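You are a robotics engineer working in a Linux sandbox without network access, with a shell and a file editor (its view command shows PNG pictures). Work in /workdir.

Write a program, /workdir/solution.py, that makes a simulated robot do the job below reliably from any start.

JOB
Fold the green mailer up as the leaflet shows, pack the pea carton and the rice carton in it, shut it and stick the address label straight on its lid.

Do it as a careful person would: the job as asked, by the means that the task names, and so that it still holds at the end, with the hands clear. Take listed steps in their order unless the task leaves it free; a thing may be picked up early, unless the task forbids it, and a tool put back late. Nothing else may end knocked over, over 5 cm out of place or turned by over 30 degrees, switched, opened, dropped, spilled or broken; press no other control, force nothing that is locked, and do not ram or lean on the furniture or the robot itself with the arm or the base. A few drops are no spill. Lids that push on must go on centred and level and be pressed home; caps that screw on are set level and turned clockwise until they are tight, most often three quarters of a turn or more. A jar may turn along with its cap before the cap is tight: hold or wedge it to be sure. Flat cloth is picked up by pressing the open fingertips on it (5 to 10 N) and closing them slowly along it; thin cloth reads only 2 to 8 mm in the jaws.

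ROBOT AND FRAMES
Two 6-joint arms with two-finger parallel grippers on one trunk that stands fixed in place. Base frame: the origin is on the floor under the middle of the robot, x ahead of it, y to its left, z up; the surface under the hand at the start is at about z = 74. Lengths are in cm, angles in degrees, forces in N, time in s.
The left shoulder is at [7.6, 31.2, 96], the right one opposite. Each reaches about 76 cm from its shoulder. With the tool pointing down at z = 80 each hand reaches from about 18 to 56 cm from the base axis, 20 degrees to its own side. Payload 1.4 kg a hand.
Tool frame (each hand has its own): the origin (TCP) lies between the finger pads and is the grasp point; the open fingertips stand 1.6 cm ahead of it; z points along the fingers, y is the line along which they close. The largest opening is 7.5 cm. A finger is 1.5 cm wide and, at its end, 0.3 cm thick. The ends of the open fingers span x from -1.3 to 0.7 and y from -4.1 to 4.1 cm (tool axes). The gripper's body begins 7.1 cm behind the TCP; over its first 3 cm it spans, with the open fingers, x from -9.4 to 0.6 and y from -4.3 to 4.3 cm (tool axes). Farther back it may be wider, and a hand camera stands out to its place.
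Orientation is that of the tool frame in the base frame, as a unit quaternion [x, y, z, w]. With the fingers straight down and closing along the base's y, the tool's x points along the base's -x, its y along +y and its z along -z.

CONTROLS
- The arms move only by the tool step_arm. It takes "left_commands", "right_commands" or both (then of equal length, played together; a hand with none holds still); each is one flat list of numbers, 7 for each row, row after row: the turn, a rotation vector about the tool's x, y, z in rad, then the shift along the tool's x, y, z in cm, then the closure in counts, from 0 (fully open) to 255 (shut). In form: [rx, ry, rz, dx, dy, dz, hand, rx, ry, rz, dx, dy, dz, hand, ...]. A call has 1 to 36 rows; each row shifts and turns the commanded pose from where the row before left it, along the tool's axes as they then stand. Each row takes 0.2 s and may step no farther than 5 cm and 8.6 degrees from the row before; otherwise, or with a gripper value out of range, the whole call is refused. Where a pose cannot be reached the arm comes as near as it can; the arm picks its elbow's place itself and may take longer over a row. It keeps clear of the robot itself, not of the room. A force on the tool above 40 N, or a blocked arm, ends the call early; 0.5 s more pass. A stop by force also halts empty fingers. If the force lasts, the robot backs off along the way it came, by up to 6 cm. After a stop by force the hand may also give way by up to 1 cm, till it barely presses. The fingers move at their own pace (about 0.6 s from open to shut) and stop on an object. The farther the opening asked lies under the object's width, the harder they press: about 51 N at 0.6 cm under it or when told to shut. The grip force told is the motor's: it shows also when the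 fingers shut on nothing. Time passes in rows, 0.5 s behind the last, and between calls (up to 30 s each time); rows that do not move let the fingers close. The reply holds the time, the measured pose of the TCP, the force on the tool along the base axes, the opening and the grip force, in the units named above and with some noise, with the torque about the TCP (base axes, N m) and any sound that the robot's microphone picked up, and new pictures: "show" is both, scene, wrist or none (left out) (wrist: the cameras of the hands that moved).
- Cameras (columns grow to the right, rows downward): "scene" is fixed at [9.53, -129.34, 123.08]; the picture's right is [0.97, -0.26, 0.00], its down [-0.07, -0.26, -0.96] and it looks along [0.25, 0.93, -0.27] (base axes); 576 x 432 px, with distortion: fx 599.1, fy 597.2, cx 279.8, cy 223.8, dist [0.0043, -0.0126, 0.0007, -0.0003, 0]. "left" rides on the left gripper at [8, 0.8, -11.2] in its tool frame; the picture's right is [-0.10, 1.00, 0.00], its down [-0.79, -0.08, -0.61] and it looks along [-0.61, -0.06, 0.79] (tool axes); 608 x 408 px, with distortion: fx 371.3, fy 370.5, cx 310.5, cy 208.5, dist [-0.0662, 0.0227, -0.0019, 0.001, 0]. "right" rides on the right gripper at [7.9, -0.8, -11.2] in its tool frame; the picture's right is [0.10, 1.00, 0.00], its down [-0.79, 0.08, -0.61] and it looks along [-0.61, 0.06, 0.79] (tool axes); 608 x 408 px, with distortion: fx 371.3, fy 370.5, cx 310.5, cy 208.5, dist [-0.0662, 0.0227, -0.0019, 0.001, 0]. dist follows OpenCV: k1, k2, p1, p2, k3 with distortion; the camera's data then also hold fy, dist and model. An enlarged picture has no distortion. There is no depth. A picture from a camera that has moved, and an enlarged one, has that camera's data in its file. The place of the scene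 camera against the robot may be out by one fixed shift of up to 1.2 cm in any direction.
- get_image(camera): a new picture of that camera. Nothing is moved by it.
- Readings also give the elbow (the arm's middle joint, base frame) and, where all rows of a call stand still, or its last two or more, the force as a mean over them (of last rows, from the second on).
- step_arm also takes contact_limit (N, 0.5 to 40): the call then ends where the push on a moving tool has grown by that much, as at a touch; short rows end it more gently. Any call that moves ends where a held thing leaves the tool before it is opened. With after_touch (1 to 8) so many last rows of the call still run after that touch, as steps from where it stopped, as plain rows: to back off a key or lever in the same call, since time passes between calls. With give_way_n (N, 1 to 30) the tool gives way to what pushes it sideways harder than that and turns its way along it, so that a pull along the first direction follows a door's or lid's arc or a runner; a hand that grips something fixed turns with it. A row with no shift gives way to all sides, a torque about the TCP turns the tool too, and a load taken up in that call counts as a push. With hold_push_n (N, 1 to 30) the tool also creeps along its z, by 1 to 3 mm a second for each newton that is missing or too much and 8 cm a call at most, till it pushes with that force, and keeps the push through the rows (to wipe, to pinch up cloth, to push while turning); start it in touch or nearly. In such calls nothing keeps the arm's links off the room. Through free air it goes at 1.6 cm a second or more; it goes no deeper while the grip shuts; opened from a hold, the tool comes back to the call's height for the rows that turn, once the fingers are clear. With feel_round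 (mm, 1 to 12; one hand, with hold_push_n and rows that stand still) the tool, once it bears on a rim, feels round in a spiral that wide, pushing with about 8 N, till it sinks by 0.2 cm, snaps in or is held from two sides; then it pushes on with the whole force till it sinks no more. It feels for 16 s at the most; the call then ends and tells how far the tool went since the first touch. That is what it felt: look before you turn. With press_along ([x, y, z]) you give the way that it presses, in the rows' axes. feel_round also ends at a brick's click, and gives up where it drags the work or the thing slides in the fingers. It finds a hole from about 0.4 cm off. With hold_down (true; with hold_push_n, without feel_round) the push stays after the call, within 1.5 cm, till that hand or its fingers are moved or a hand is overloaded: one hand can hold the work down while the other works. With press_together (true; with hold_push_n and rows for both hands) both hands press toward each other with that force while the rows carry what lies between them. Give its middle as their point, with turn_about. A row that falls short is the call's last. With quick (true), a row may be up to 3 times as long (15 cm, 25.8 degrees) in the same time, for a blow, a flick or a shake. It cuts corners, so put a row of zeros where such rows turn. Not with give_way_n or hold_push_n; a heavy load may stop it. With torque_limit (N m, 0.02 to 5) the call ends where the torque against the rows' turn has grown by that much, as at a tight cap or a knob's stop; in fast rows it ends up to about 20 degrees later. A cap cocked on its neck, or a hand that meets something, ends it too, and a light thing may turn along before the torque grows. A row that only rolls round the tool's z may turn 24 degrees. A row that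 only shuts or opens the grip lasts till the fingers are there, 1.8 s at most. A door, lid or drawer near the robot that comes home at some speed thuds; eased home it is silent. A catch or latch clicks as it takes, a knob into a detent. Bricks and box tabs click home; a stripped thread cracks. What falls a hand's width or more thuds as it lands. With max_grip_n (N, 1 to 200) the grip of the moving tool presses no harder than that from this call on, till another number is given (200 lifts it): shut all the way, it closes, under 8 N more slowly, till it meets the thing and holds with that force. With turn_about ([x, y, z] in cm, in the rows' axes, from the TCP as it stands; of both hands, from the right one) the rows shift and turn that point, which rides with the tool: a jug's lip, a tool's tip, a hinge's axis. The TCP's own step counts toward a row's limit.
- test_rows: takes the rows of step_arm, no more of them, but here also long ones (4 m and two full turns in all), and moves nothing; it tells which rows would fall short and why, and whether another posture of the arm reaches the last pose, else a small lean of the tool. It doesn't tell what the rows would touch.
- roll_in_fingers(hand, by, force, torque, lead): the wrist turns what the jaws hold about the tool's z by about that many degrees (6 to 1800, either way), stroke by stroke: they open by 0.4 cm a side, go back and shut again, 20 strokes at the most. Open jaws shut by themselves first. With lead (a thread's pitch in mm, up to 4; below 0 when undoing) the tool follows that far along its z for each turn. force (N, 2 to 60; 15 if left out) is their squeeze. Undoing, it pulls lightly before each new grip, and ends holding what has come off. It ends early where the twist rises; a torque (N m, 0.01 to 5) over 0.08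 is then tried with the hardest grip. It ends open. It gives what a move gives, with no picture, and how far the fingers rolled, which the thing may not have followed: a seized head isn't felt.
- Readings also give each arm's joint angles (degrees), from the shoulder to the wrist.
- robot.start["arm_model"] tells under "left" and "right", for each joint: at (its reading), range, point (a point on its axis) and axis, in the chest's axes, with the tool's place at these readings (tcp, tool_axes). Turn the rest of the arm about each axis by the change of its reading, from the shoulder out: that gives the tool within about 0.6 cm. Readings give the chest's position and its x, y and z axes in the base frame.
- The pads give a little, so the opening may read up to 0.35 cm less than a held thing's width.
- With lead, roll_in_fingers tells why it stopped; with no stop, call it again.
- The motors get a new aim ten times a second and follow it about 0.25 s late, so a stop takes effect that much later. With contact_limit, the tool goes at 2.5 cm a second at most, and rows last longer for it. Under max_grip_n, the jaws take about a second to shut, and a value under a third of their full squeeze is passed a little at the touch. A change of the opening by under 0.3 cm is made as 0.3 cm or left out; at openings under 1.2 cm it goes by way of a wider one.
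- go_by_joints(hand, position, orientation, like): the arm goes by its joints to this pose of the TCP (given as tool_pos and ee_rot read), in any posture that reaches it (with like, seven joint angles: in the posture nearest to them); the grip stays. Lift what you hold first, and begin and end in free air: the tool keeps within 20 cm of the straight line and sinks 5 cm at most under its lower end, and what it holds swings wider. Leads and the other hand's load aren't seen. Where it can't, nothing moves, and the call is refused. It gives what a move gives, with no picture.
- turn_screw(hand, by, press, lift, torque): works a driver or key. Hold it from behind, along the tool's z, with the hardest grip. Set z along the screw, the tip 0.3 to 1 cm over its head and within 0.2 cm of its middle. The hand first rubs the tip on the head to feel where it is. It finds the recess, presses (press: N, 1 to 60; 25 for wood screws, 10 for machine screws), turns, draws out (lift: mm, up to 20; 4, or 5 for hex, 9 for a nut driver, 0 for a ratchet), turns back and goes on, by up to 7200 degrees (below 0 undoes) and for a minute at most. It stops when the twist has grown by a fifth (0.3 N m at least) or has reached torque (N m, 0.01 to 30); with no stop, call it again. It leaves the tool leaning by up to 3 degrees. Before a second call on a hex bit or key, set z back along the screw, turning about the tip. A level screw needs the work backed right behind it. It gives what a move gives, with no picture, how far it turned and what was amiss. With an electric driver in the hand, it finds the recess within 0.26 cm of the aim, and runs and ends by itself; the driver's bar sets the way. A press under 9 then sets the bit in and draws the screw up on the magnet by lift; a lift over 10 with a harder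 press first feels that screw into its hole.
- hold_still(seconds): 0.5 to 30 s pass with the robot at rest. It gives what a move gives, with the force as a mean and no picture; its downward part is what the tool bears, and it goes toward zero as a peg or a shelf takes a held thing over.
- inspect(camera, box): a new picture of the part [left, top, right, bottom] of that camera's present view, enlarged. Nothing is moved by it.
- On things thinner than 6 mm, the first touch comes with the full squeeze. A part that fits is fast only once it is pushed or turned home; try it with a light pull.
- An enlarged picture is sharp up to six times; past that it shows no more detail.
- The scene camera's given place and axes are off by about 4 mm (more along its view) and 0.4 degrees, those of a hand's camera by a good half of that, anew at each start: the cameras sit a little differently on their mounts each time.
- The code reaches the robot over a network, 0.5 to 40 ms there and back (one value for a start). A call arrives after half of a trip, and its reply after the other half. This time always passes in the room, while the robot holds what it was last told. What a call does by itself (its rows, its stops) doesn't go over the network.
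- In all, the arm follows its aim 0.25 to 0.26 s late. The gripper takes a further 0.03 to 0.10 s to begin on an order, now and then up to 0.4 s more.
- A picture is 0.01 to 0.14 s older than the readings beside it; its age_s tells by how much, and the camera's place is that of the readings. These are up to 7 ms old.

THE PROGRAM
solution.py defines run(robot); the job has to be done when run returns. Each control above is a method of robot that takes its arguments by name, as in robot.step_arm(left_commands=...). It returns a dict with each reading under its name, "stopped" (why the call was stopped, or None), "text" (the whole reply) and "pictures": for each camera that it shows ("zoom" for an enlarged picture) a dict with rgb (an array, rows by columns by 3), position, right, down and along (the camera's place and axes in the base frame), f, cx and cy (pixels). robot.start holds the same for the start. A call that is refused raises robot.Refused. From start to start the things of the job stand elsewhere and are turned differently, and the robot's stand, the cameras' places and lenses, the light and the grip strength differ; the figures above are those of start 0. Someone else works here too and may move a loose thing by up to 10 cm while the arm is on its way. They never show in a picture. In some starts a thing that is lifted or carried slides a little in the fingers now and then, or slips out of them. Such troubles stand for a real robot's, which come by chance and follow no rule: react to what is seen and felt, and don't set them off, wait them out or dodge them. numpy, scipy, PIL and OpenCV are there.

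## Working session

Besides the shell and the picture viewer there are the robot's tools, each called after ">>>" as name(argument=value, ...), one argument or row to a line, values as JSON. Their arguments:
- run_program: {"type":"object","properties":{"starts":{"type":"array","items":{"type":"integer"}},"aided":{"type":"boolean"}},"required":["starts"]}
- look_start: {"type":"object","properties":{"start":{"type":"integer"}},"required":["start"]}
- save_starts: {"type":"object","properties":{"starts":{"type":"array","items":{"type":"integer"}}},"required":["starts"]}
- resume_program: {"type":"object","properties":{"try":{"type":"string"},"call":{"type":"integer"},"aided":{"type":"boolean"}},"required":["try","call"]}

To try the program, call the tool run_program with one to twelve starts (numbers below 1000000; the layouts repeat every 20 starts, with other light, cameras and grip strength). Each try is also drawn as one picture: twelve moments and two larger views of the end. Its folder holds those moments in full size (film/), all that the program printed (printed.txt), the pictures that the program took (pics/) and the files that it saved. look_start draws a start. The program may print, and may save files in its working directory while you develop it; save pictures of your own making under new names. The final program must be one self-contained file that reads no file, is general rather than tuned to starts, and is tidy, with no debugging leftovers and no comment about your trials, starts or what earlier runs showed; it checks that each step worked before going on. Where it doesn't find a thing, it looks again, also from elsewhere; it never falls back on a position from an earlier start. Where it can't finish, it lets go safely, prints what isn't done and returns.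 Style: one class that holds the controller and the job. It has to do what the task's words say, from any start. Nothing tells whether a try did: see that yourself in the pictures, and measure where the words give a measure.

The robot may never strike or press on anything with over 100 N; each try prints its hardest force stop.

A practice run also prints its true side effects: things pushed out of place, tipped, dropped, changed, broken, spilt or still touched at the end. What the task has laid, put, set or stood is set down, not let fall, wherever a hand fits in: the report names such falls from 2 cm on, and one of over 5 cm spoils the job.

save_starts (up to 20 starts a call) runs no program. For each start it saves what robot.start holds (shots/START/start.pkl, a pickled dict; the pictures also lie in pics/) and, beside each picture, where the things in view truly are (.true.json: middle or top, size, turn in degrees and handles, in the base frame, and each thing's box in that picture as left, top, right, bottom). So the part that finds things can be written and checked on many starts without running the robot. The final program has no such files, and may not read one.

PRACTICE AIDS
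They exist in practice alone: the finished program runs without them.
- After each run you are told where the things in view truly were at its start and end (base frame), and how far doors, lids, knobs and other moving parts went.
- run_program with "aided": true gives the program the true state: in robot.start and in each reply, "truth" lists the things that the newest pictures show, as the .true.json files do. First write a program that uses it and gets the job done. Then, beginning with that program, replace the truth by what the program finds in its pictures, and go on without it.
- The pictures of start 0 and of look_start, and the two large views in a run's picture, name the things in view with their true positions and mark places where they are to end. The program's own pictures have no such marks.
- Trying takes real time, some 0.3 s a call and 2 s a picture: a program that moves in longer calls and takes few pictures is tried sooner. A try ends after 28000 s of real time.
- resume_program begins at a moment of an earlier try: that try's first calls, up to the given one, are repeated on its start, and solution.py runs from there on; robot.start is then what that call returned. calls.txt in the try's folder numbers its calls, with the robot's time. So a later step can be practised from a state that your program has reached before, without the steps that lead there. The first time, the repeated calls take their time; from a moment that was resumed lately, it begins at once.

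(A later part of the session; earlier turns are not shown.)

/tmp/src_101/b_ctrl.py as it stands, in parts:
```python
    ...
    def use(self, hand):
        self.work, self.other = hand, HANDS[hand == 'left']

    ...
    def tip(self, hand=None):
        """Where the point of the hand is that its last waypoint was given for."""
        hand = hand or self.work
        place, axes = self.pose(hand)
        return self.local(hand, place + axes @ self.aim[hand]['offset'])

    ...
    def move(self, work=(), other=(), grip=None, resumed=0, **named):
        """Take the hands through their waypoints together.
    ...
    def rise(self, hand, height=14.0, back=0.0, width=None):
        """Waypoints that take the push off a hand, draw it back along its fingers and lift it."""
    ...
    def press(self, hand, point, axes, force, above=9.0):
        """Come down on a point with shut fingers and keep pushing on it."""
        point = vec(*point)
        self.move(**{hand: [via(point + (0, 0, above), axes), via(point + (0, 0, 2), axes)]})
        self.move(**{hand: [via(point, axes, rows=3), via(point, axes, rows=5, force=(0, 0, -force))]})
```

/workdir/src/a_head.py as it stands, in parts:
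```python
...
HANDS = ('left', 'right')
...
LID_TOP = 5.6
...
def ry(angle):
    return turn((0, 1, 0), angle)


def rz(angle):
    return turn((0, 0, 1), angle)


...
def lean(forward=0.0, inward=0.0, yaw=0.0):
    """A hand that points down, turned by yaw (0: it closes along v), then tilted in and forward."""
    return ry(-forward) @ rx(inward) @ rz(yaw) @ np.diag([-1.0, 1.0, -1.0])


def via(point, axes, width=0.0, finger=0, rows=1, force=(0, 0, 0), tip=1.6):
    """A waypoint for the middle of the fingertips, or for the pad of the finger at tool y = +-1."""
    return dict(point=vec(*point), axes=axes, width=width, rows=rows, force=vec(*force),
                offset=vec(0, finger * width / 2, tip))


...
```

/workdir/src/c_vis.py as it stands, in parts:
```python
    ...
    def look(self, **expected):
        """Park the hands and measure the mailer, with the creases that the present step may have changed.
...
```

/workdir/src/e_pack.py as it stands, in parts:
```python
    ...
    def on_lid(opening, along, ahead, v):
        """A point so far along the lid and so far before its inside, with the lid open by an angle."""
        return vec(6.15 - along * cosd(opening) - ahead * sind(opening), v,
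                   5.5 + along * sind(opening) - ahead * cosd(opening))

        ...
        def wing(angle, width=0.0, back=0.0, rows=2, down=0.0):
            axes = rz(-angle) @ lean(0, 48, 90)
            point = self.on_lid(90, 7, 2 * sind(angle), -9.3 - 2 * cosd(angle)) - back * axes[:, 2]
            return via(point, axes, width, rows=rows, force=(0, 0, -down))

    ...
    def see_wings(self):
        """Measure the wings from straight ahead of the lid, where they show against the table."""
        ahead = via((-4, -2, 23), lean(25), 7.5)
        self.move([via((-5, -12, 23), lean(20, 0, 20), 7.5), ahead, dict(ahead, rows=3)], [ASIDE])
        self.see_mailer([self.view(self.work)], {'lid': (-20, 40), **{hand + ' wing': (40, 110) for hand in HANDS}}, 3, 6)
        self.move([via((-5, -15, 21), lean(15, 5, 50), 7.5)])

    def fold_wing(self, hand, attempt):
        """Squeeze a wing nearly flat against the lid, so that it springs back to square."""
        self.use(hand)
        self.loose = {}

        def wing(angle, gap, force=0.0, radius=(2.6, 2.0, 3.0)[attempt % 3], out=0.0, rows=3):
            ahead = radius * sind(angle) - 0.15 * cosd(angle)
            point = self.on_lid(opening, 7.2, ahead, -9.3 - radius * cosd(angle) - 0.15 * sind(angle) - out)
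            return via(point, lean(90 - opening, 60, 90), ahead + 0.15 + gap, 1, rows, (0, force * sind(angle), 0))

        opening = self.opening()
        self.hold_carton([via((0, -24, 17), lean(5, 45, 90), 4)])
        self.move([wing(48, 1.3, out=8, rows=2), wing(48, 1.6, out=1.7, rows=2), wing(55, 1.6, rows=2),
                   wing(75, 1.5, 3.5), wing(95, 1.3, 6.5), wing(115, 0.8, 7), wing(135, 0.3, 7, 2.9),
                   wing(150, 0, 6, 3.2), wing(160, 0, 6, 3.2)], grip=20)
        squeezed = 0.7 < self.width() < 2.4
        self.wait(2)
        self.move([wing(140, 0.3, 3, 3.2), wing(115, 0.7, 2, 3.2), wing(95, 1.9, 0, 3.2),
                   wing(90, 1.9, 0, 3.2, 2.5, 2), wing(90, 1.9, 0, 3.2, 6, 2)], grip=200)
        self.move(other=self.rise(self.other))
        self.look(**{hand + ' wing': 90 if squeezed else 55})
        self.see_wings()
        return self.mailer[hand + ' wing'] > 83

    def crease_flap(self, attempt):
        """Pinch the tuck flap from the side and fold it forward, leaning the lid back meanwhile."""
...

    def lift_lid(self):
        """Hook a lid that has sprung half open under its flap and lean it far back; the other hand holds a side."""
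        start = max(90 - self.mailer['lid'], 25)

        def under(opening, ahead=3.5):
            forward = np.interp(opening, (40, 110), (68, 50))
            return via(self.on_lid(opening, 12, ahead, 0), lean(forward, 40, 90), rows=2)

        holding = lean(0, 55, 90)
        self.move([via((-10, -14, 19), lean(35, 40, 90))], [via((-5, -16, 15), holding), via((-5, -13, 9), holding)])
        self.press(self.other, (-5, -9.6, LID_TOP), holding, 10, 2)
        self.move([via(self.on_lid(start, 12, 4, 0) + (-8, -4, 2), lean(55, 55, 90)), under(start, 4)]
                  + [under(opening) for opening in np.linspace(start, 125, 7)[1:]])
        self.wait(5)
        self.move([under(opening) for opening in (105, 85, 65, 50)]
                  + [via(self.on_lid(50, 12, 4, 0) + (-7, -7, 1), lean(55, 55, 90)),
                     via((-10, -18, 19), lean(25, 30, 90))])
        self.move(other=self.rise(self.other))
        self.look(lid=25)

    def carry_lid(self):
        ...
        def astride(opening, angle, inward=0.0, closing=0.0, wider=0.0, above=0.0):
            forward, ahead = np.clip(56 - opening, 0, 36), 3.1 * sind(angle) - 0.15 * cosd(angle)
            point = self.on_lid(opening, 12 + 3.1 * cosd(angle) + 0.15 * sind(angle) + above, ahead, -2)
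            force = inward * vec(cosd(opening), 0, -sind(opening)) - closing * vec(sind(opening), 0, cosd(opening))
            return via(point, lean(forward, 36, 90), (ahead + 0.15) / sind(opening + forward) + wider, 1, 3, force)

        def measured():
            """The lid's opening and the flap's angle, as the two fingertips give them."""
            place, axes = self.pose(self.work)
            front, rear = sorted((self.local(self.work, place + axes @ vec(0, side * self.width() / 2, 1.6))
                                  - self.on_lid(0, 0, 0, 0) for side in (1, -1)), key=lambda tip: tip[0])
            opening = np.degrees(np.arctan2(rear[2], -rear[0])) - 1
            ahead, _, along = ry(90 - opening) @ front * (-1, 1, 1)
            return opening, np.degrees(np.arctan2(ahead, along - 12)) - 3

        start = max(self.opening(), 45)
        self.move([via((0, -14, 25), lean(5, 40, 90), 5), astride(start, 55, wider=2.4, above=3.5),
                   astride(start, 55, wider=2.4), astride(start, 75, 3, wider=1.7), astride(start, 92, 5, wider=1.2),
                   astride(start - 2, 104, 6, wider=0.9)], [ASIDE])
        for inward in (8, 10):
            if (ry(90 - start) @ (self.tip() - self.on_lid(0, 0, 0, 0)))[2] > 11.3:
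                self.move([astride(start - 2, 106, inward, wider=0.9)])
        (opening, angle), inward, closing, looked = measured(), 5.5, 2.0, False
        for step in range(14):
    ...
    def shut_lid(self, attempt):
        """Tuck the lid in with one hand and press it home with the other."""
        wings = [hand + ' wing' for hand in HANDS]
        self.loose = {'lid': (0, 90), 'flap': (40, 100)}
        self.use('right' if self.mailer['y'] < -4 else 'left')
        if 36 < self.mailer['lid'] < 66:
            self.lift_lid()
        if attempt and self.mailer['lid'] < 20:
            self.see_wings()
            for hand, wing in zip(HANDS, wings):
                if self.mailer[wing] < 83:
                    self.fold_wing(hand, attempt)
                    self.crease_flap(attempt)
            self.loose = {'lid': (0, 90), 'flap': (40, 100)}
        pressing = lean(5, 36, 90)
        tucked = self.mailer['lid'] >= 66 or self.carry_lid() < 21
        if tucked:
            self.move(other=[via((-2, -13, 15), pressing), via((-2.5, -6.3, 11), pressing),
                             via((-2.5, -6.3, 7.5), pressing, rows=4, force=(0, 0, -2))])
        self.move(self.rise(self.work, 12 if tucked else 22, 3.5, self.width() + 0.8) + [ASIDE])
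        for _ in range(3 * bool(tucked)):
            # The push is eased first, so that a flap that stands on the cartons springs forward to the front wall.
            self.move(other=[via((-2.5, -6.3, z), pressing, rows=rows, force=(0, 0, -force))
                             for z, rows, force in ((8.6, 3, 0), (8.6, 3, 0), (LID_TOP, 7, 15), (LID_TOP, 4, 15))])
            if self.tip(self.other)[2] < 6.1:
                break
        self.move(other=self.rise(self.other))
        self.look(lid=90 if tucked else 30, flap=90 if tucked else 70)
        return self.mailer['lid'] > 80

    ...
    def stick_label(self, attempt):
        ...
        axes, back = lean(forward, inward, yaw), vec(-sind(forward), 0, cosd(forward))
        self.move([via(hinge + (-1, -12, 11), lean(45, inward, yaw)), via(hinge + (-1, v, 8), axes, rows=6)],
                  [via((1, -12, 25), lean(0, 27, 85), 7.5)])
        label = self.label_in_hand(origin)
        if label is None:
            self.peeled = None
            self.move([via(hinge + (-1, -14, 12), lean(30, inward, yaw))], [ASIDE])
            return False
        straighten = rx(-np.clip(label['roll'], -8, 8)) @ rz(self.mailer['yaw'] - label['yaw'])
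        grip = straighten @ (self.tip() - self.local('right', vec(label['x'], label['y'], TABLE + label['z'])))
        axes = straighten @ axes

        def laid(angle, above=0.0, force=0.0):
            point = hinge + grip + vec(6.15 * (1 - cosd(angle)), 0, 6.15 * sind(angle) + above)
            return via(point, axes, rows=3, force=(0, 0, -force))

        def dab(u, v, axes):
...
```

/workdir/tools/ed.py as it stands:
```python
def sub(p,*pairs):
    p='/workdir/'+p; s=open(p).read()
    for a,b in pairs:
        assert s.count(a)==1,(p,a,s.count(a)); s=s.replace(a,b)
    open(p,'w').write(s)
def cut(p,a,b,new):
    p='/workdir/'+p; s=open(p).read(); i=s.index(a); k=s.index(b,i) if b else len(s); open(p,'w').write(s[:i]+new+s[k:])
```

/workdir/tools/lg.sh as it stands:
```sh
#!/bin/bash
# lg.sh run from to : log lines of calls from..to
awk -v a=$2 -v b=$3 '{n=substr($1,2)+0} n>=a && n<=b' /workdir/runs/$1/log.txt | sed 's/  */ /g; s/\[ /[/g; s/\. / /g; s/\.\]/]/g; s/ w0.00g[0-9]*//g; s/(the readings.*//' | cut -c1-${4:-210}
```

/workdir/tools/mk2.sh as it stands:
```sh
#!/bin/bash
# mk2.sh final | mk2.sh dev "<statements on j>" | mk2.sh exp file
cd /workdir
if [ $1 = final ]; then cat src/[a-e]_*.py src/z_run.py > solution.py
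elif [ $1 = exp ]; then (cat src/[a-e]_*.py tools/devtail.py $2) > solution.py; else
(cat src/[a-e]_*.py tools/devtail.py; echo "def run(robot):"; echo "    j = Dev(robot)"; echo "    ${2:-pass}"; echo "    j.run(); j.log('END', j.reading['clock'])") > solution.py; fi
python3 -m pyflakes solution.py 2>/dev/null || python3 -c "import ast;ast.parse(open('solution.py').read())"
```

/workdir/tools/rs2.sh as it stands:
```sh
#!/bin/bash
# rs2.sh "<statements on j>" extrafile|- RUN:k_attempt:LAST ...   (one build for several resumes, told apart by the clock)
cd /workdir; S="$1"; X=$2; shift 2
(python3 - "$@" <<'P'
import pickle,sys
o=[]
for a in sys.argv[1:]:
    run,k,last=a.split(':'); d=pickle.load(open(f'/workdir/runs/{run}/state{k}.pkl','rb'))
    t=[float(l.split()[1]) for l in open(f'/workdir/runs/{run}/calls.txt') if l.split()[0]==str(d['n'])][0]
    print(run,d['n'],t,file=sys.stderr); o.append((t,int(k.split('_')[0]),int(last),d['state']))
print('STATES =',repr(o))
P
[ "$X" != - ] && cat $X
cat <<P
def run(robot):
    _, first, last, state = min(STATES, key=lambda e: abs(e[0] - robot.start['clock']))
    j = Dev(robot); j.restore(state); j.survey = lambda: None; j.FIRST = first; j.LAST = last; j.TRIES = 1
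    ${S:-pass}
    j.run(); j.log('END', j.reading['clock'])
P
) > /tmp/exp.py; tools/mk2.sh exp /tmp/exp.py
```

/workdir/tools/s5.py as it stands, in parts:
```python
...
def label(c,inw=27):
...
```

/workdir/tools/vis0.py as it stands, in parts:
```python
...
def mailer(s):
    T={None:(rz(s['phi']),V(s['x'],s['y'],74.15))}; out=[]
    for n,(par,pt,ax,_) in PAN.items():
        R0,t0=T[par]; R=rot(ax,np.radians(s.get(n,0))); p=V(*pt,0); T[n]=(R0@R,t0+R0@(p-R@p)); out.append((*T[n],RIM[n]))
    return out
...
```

```bash
cd /workdir; f(){ sed 's/ pea \[.*//; s/ rice\[.*//; s/[lr][bf]e=[0-9?]* //g; s/[lr][wti]=[0-9?]* //g;  s/np.float64//g' | grep -v "park.both\|hold_carton \|see_wings [LR]\|doubt"; }; tools/lg.sh 102_start106 6 45 260 | f | cut -c1-130; tools/lg.sh 105_start118 0 60 260 | f | cut -c1-150
```

```text
[6] hold_carton.press R[-1.9 -3.5 4.9] d[0.1 -0.1 -0.2] F[0 0 2] a0 >> li=97
[7] hold_carton.press R[-2.1 -3.8 3.1] d[-0.1 -0.4 0 ] F[-2 -2 20] a1 
[8] fold_wing L[4.6 -19.2 12.8] d[0.3 -0 0.1] F[-5 1 1] w3.43g0 a0 
[10] fold_wing L[4.3 -12.8 12.5] d[-0 0.1 -0.2] F[3 -1 -2] w3.43g0 a0 >> lbe=90
[12] fold_wing L[4.2 -11 12.5] d[0.1 -0.1 -0.2] F[4 -2 -1] w3.74g0 a0 
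[14] fold_wing L[3.7 -9.6 12.8] d[0 0.5 0.1] F[5 -2 -1] w4.05g0 a1 >> lG=83
[16] fold_wing L[2.6 -7.7 13.2] d[-0.9 1.6 0.5] F[3 -1 0] w4.05g0 a3 >> lG=114
[18] fold_wing L[3.1 -6.8 13.3] d[-0.6 1.5 0.6] F[5 -2 0] w3.30g1 a4 >> lG=129
[20] fold_wing L[3.7 -6.4 13.3] d[-0.3 1 0.6] F[3 -3 0] w2.48g1 a3 >> lG=142
[22] fold_wing L[4.3 -6 13.2] d[-0.1 0.6 0.5] F[0 -4 1] w2.01g2 a2 >> lG=151
[24] fold_wing L[4.9 -5.9 13.1] d[0 0.4 0.4] F[0 -2 1] w1.36g2 a1 >> lG=162
[27] fold_wing L[3.8 -6.3 12.8] d[-0.2 0.6 0.1] F[6 0 0] w2.69g1 a1 >> lG=143
[29] fold_wing L[2.9 -7.6 12.6] d[-0.3 0.5 -0.1] F[4 1 -1] w3.88g0 a1 >> lG=121
[31] fold_wing L[3.1 -9.2 12.8] d[0.2 -0 0.1] F[-4 1 1] w5.27g0 a0 >> lG=98
[33] fold_wing L[3.1 -12 12.7] d[0.2 -0.1 0 ] F[-7 1 0] w5.27g0 a0 >> lG=92
[35] fold_wing L[3.1 -15.5 12.8] d[0.2 -0.1 0.1] F[-4 1 -1] w5.27g0 a0 
[37] fold_wing R[-1.7 -3.4 3.5] d[0.3 0.3 0.3] F[1 1 -2] a1 
[39] fold_wing R[-1.9 -3.5 4.6] d[0.1 0.1 -0 ] F[-2 -3 -2] a0 
[41] fold_wing R[-1.8 -3.5 12.6] d[0.2 0.1 0 ] F[0 -1 -4] a0 
[4] STEP 14 shut_lid 0 t 744.3 real 2
[5] lift_lid L[-5.1 -12.9 9 ] d[-0.1 0.1 -0 ] F[0 -1 2] a0 R[-10 -14 19.1] d[-0 -0 0.1] F[2 1 1] a0 >> x=46.8 y=-4.5 yaw=-12 rG=93 lG=90 tf=50 lid=53 
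[6] lift_lid.press L[-5 -9.4 7.8] d[0 0.2 0.2] F[1 0 2] a0 >> bw=91
[7] lift_lid.press L[-5 -9.3 5.8] d[0 0.3 0.2] F[-2 0 13] a1 
[8] lift_lid R[9.9 0.2 17.2] d[-0.2 0.2 -0.2] F[-5 -3 0] a1 >> lid=-19
[10] lift_lid R[-9.9 -17.8 19 ] d[0.1 0.2 -0 ] F[-4 -1 -3] a0 >> lid=-5
[11] lift_lid L[-5 -9.1 13.2] d[0.1 0.2 0.1] F[2 0 -4] a0 
[15] LOOK True err 0.06 0.18 -1.0 lid=-7 tf=85 b=0 || true fw=91? bw=89? lid=-5? tf=48 lG=90 rG=93 | 46.9 -4.5 -12
[16] carry_lid L[-3.8 -25.1 16.9] d[0.2 -0.1 -0.1] F[-4 1 -1] w7.51g0 a1 R[2.3 -3.2 14 ] d[-0.4 -1.2 -2.8] F[7 2 0] w4.07g0 a5 >> lid=0
[17] STOP stopped in row 3 (right hand): the held thing left the tool; the commanded pose is now the measured one
[18] move R[1.3 -3.1 14.1] d[0.2 -1.1 -1.9] F[8 1 3] w3.19g3 a3 >> x=45.8 y=-3.9 yaw=-15 tf=41
[18] carry_lid R[1.3 -3.1 14.1] d[0.2 -1.1 -1.9] F[8 1 3] w3.19g3 a3 
[19] carry_lid R[0.1 -2.8 14 ] d[0.9 -0.8 -0.5] F[7 1 3] w3.22g6 a3 >> x=45.0 y=-3.5
[20] carry_lid R[-0.5 -2.5 13.8] d[1.2 -0.5 0.4] F[5 1 4] w3.40g6 a3 >> tf=45
[21] carry_lid R[-0.8 -2.4 13.7] d[1.3 -0.4 0.7] F[5 0 6] w3.44g7 a4 
[22] carry_lid R[-1.1 -2.5 13.5] d[1.2 -0.5 0.7] F[0 -3 5] w3.44g8 a4 >> lid=4
[23] carry_lid R[-1.3 -2.4 13.4] d[1.2 -0.4 0.9] F[7 0 8] w3.44g7 a3 
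[24] carry_lid R[-1.5 -2.4 13.3] d[1.2 -0.4 1 ] F[7 1 9] w3.44g8 a3 
[25] carry_lid R[-1.7 -2.4 13.2] d[1.1 -0.4 1.1] F[3 -2 9] w3.44g8 a4 >> lid=9
[26] carry_lid R[-1.8 -2.4 13.1] d[1.2 -0.4 1.2] F[3 -2 10] w3.44g7 a3 
[27] carry_lid R[-1.9 -2.4 13 ] d[1.1 -0.4 1.2] F[3 -3 10] w3.44g7 a4 
[28] carry_lid R[-2 -2.4 12.9] d[1.1 -0.4 1.2] F[3 -3 10] w3.44g7 a4 
[29] carry_lid R[-2 -2.4 12.9] d[1.2 -0.4 1.3] F[4 -2 12] w3.44g7 a4 
[30] carry_lid R[-2 -2.4 12.8] d[1.2 -0.4 1.3] F[0 -2 11] w3.44g7 a4 
[31] carry_lid R[-2 -2.4 12.8] d[1.2 -0.4 1.3] F[1 -2 10] w3.44g7 a4 
[32] shut_lid R[-4.4 -24.9 17 ] d[-0.4 0.1 0 ] F[3 2 1] w7.51g0 a1 >> x=44.6
[33] shut_lid L[-3.8 -25.1 18.4] d[0.1 -0 -0.1] F[-2 0 -1] w7.51g0 a0 
[39] LOOK True err 0.14 0.17 0.0 lid=8 tf=75 b=0 || true fw=90? bw=91? lid=12? tf=50 lG=90 rG=93 | 44.6 -3.2 -15
[39] FAILED shut_lid fw=90? bw=91? lid=12? tf=50 lG=90 rG=93 | 44.6 -3.2 -15
[39] STEP 14 shut_lid 1 t 807.0 real 90
[41] LOOK True err 0.11 -0.31 1.8 lid=9 lG=89 rG=95 b=0 || true fw=90 bw=91? lid=6 tf=50 lG=90 rG=93 | 44.6 -3.2 -15
[43] carry_lid L[0.3 -2.5 14.9] d[-0.7 -0.5 -1.2] F[2 1 4] w4.09g0 a3 R[-3.8 -24.9 17 ] d[0.2 0.1 0 ] F[-2 0 0] w7.51g0 a0 >> x=47.2 yaw=-21 tf=84 lid
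[44] carry_lid L[-1.5 -2.6 12.8] d[-0.6 -0.6 -1.8] F[7 2 3] w3.44g1 a3 >> y=-3.9 tf=74 lid=48
[45] carry_lid L[-2.8 -2.7 10.9] d[0.6 -0.7 -0.8] F[9 1 1] w3.73g0 a2 >> lid=57
[46] shut_lid L[-4.2 -25.1 16.8] d[-0.2 -0.1 -0.2] F[-2 0 -1] w7.51g0 a0 
[47] shut_lid R[-3.6 -24.8 18.6] d[0.2 0.1 0 ] F[1 -1 -1] w7.51g0 a0 
[51] LOOK True err 0.14 0.23 0.2 lid=16 tf=66 b=0 || true fw=90? bw=91? lid=57? tf=60 lG=90 rG=93 | 47.3 -3.6 -20
[51] FAILED shut_lid fw=90? bw=91? lid=57? tf=60 lG=90 rG=93 | 47.3 -3.6 -20
[52] retreat L[-10.5 -16.9 24.9] d[0.1 0 0.2] F[-1 0 -2] w7.51g0 a0 R[-2.6 -20.9 24.6] d[0.1 0 0.1] F[0 0 -2] w7.51g0 a0 >> tf=60 lid=15
[53] END 833.9
```

```bash
cd /workdir; f(){ sed 's/[lr][bf]e=[0-9?]* //g; s/[lr][wti]=[0-9?]* //g;  s/np.float64//g' | grep -v "park.both\|doubt"; }; tools/lg.sh 103_start110 13 40 260 | f | cut -c1-170; tools/lg.sh 104_start103 13 40 260 | f | cut -c1-170
```

```text
[13] peel_label R[-0.6 -2.4 2.5] d[0 -0.2 0 ] F[0 -1 -2] w0.01g56 a0 >> addr[40.8, -35.6, 84.4]-83.0/18
[14] peel_label R[-1.6 -2.6 8.7] d[0.1 -0.3 0 ] F[1 0 -2] w0.01g57 a0 >> addr[39.1, -36.1, 88.9]-78.0/45
[15] stick_label L[0.9 -12 25.1] d[-0.1 -0 0.1] F[-3 -3 -2] w7.50g0 a0 R[-2.5 -4.4 13.2] d[-0.1 -0.2 -0.4] F[2 -1 0] w0.01g57 a1 >> bw=91 addr[41.5, -5.1, 84.8]-87.0/36
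[17] THING label err [0.1 -0.17 0.19] -5.1 true [41.5, -5.1, 84.8] -87.0 36 {'pitch': (34.0), 'roll': (-9.4), 'bend': (-4.4)}
[17] THING label err [0.14 -0.18 0.19] -5.0 true [41.5, -5.1, 84.8] -87.0 36 {'pitch': (34.7), 'roll': (-9.2), 'bend': (-9.0)}
[17] THING label err [0.06 -0.17 0.19] -5.0 true [41.5, -5.1, 84.8] -87.0 36 {'pitch': (33.3), 'roll': (-9.5), 'bend': (-0.5)}
[18] stick_label L[3 -8.1 15 ] d[0 -0.1 0 ] F[0 -1 1] a0 R[-1.8 -4 6.9] d[0.3 -0.1 0.2] F[-1 -2 2] w0.01g57 a1 >> addr[42.8, -4.3, 80.6]-87.0/7
[20] stick_label L[0.6 -1.3 7.5] d[0 0.1 -0.1] F[-4 -2 -2] a0 
[21] stick_label.press L[0.8 2.2 7.8] d[0 0.2 0.2] F[-4 -4 1] a0 
[22] stick_label.press L[0.8 1.9 6 ] d[0 -0.1 0.4] F[-4 -2 15] a1 
[24] stick_label R[-4 -25.2 16.9] d[-0 -0.2 -0.1] F[1 0 0] w7.49g0 a0 >> x=41.4 y=-2.8 addr[42.4, -4.9, 79.7]-93.0/2
[25] stick_label L[0.2 2.6 7.2] d[-0.2 0.3 -0.1] F[0 0 -2] a1 
[27] stick_label L[-0 5.3 7.1] d[-0.2 -0.1 -0.5] F[0 0 -2] a1 
[28] stick_label L[-2.9 -1.4 7.5] d[0.1 -0 -0.1] F[-1 0 -2] a0 
[29] stick_label L[-2.8 -1.4 12.5] d[0.1 -0 -0.1] F[-2 0 -3] a0 
[33] LOOK True err 0.12 0.06 -0.3 lid=105 b=0 || true fw=89 bw=91 lid=91 tf=88 lG=90 rG=91 | 41.4 -2.8 1
[35] THING label err [0.1 0.12 0.11] -0.0 true [42.4, -4.9, 79.5] -93.0 2 {}
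[35] DONE stick_label fw=89 bw=91 lid=91 tf=88 lG=90 rG=91 | 41.4 -2.8 1
[35] END 778.0
[13] peel_label R[-0.4 -2.1 2.5] d[0 0 0] F[1 -1 -2] a0 >> addr[44.6, -45.4, 84.4]-86.0/18
[14] peel_label R[-1.3 -2.2 8.6] d[0.1 -0 -0 ] F[2 -2 -1] a0 >> addr[42.9, -45.9, 88.7]-81.0/45
[15] stick_label L[1.1 -11.9 25 ] d[0.1 0.1 0 ] F[-5 -1 -2] w7.48g0 a0 R[-2.6 -4.2 13.2] d[-0.2 0 -0.4] F[0 -1 3] a1 >> bw=91 addr[41.2, -6.5, 85.0]-88.0/36
[17] THING label err [0.11 0.36 0.59] -6.4 true [41.2, -6.5, 85.0] -88.0 36 {'pitch': (33.3), 'roll': (-8.8), 'bend': (0.8)}
[17] THING label err [0.15 0.33 0.56] -6.6 true [41.2, -6.5, 85.0] -88.0 36 {'pitch': (34.5), 'roll': (-8.9), 'bend': (-4.6)}
[17] THING label err [0.04 0.44 0.69] -5.4 true [41.2, -6.5, 85.0] -88.0 36 {'pitch': (31.8), 'roll': (-8.1), 'bend': (9.6)}
[18] stick_label L[3 -8.1 14.9] d[-0 -0.1 -0.1] F[0 0 2] a0 R[-1.6 -4.2 6.9] d[0.3 0.1 0.8] F[-3 -3 7] a2 >> addr[42.7, -6.2, 80.7]-87.0/8
[20] stick_label L[0.6 -1.4 7.5] d[-0 -0 -0.1] F[0 0 -2] a0 
[21] stick_label.press L[0.9 2.1 7.9] d[0.1 0.1 0.3] F[-4 -3 0] a0 
[22] stick_label.press L[0.8 1.8 5.8] d[-0 -0.2 0.2] F[-2 -2 13] a1 
[24] stick_label R[-4.1 -24.9 16.9] d[-0.1 0.1 -0.1] F[1 -1 -1] w7.45g0 a1 >> addr[42.7, -6.3, 79.7]-92.0/2
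[25] stick_label L[0.5 2 7 ] d[-0.1 0.2 -0.1] F[1 0 -2] a1 
[27] stick_label L[-0 5.1 7 ] d[-0.2 -0.3 -0.6] F[2 1 -3] a1 
[28] stick_label L[-3 -1.5 7.5] d[0 -0.1 -0.1] F[0 0 -2] a0 
[29] stick_label L[-3 -1.4 12.6] d[0 0.1 0 ] F[-3 -3 -2] a0 
[33] LOOK True err 0.15 0.03 -0.4 lid=103 b=0 || true fw=89 bw=91 lid=91 tf=88 lG=91 rG=92 | 41.9 -4.0 1
[35] THING label err [0.18 0.14 0.18] -0.7 true [42.7, -6.3, 79.4] -92.0 2 {}
[35] DONE stick_label fw=89 bw=91 lid=91 tf=88 lG=91 rG=92 | 41.9 -4.0 1
[35] END 755.9
```

```bash
cd /workdir; python3 - <<'E'
import sys; sys.path.insert(0,'tools')
from ed import *
sub('src/e_pack.py',
('''        self.move([wing(140, 0.3, 3, 3.2), wing(115, 0.7, 2, 3.2), wing(95, 1.9, 0, 3.2),
                   wing(90, 1.9, 0, 3.2, 2.5, 2), wing(90, 1.9, 0, 3.2, 6, 2)], grip=200)''',
'''        # The fingertip leaves close to the crease, since its pad would drag the wing open again by the edge.
        self.move([wing(150, 0.1, 2, 2.8), wing(130, 0.4, 1, 2.4), wing(110, 0.8, 0, 2.2), wing(92, 1.5, 0, 2.2),
                   wing(90, 1.9, 0, 2.2, 2.5, 2), wing(90, 1.9, 0, 2.2, 6, 2)], grip=200)'''),
('''    def lift_lid(self):
        """Hook a lid that has sprung half open under its flap and lean it far back; the other hand holds a side."""''',
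'''    def hold_side(self, work):
        """The other hand holds the box down by a side wall, clear of the lid; give the way on which it leaves."""
        way = [via((-5, -16, 15), lean(0, 55, 90)), via((-5, -13, 9), lean(0, 55, 90))]
        self.move(work, way)
        self.press(self.other, (-5, -9.6, LID_TOP), lean(0, 55, 90), 10, 2)
        return [via((-5, -9.6, LID_TOP + 0.3), lean(0, 55, 90), rows=3)] + way[::-1]

    def lift_lid(self):
        """Hook a lid that has sprung half open under its flap and lean it far back."""'''),
('''        holding = lean(0, 55, 90)
        self.move([via((-10, -14, 19), lean(35, 40, 90))], [via((-5, -16, 15), holding), via((-5, -13, 9), holding)])
        self.press(self.other, (-5, -9.6, LID_TOP), holding, 10, 2)
''','''        leaving = self.hold_side([via((-10, -14, 19), lean(35, 40, 90))])
'''),
('''        self.move(other=self.rise(self.other))
        self.look(lid=25)
''','''        self.move(other=leaving)
        self.look(lid=0, flap=50)
'''))
cut('src/e_pack.py','''        start = max(self.opening(), 45)''','''        pressing = lean(5, 36, 90)
        tucked''','''        def depth():
            """How far the front fingertip has gone down past the ridge."""
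            return 12 - (ry(90 - start) @ (self.tip() - self.on_lid(0, 0, 0, 0)))[2]

        start = max(self.opening(), 45)
        leaving = self.hold_side([via((0, -14, 25), lean(5, 40, 90), 5)])
        self.move([astride(start, 55, wider=2.4, above=3.5), astride(start, 55, wider=2.4),
                   astride(start, 75, 3, wider=1.7), astride(start, 92, 5, wider=1.2),
                   astride(start - 2, 104, 6, wider=0.9)])
        for inward in (8, 10):
            if depth() < 0.7:
                self.move([astride(start - 2, 106, inward, wider=0.9)])
        (opening, angle), inward, closing = measured(), 5.5, 2.0
        for step in range(14 if depth() < 2.5 else 0):
            before, goal = opening, min(108 + 4 * step, 116)
            self.move([astride(max(opening - 11, 13), goal, inward, closing)])
            opening, angle = measured()
            wedged = self.reading[self.work + '_grasp_force'] > 1.3
            if opening < 16.5 or start > 80 and step and 45 < opening < 60 and not wedged:
                break
            if opening < 56 and leaving:
                self.move(other=leaving)
                leaving = []
            inward = np.clip(inward + 0.12 * (goal - angle), 0, np.interp(opening, (20, 60), (3.5, 7)))
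            closing = np.clip(closing + 0.2 * (min(9, before - 14) - before + opening), 1, 5.5)
        return opening

    def shut_lid(self, attempt):
        """Tuck the lid in with one hand and press it home with the other."""
        if 36 < self.mailer['lid'] < 66:
            self.lift_lid()
        if attempt and self.mailer['lid'] < 14:
            self.see_wings()
            for hand in HANDS:
                if self.mailer[hand + ' wing'] < 83:
                    self.fold_wing(hand, attempt)
            self.mailer['flap'] = 52
            self.crease_flap(attempt)
        self.use('right' if self.mailer['y'] < -4 else 'left')
        self.loose = {'lid': (0, 90), 'flap': (40, 100)}
''')
sub('src/e_pack.py',("rz(self.mailer['yaw'] - label['yaw'])","rz(self.mailer['yaw'] + 2 - label['yaw'])"))
E
sed -n '/def shut_lid/,/# ----.*label/p' src/e_pack.py; tools/rs2.sh "j.TRIES=2; j.TRACE=True; j.attempt0=1; exec('if first==14: j.succeeds=(lambda f: lambda s,a,n: f(s,a,n+1))(j.succeeds)')" - 101_start106:12_0:15 101_start118:14_1:14
```

```text
    def shut_lid(self, attempt):
        """Tuck the lid in with one hand and press it home with the other."""
        if 36 < self.mailer['lid'] < 66:
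            self.lift_lid()
        if attempt and self.mailer['lid'] < 14:
            self.see_wings()
            for hand in HANDS:
                if self.mailer[hand + ' wing'] < 83:
                    self.fold_wing(hand, attempt)
            self.mailer['flap'] = 52
            self.crease_flap(attempt)
        self.use('right' if self.mailer['y'] < -4 else 'left')
        self.loose = {'lid': (0, 90), 'flap': (40, 100)}
        pressing = lean(5, 36, 90)
        tucked = self.mailer['lid'] >= 66 or self.carry_lid() < 21
        if tucked:
            self.move(other=[via((-2, -13, 15), pressing), via((-2.5, -6.3, 11), pressing),
                             via((-2.5, -6.3, 7.5), pressing, rows=4, force=(0, 0, -2))])
        self.move(self.rise(self.work, 12 if tucked else 22, 3.5, self.width() + 0.8) + [ASIDE])
        for _ in range(3 * bool(tucked)):
            # The push is eased first, so that a flap that stands on the cartons springs forward to the front wall.
            self.move(other=[via((-2.5, -6.3, z), pressing, rows=rows, force=(0, 0, -force))
                             for z, rows, force in ((8.6, 3, 0), (8.6, 3, 0), (LID_TOP, 7, 15), (LID_TOP, 4, 15))])
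            if self.tip(self.other)[2] < 6.1:
                break
        self.move(other=self.rise(self.other))
        self.look(lid=90 if tucked else 30, flap=90 if tucked else 70)
        return self.mailer['lid'] > 80

    # ------------------------------------------------------------------ label101_start106 264 598.0
101_start118 346 741.7
```

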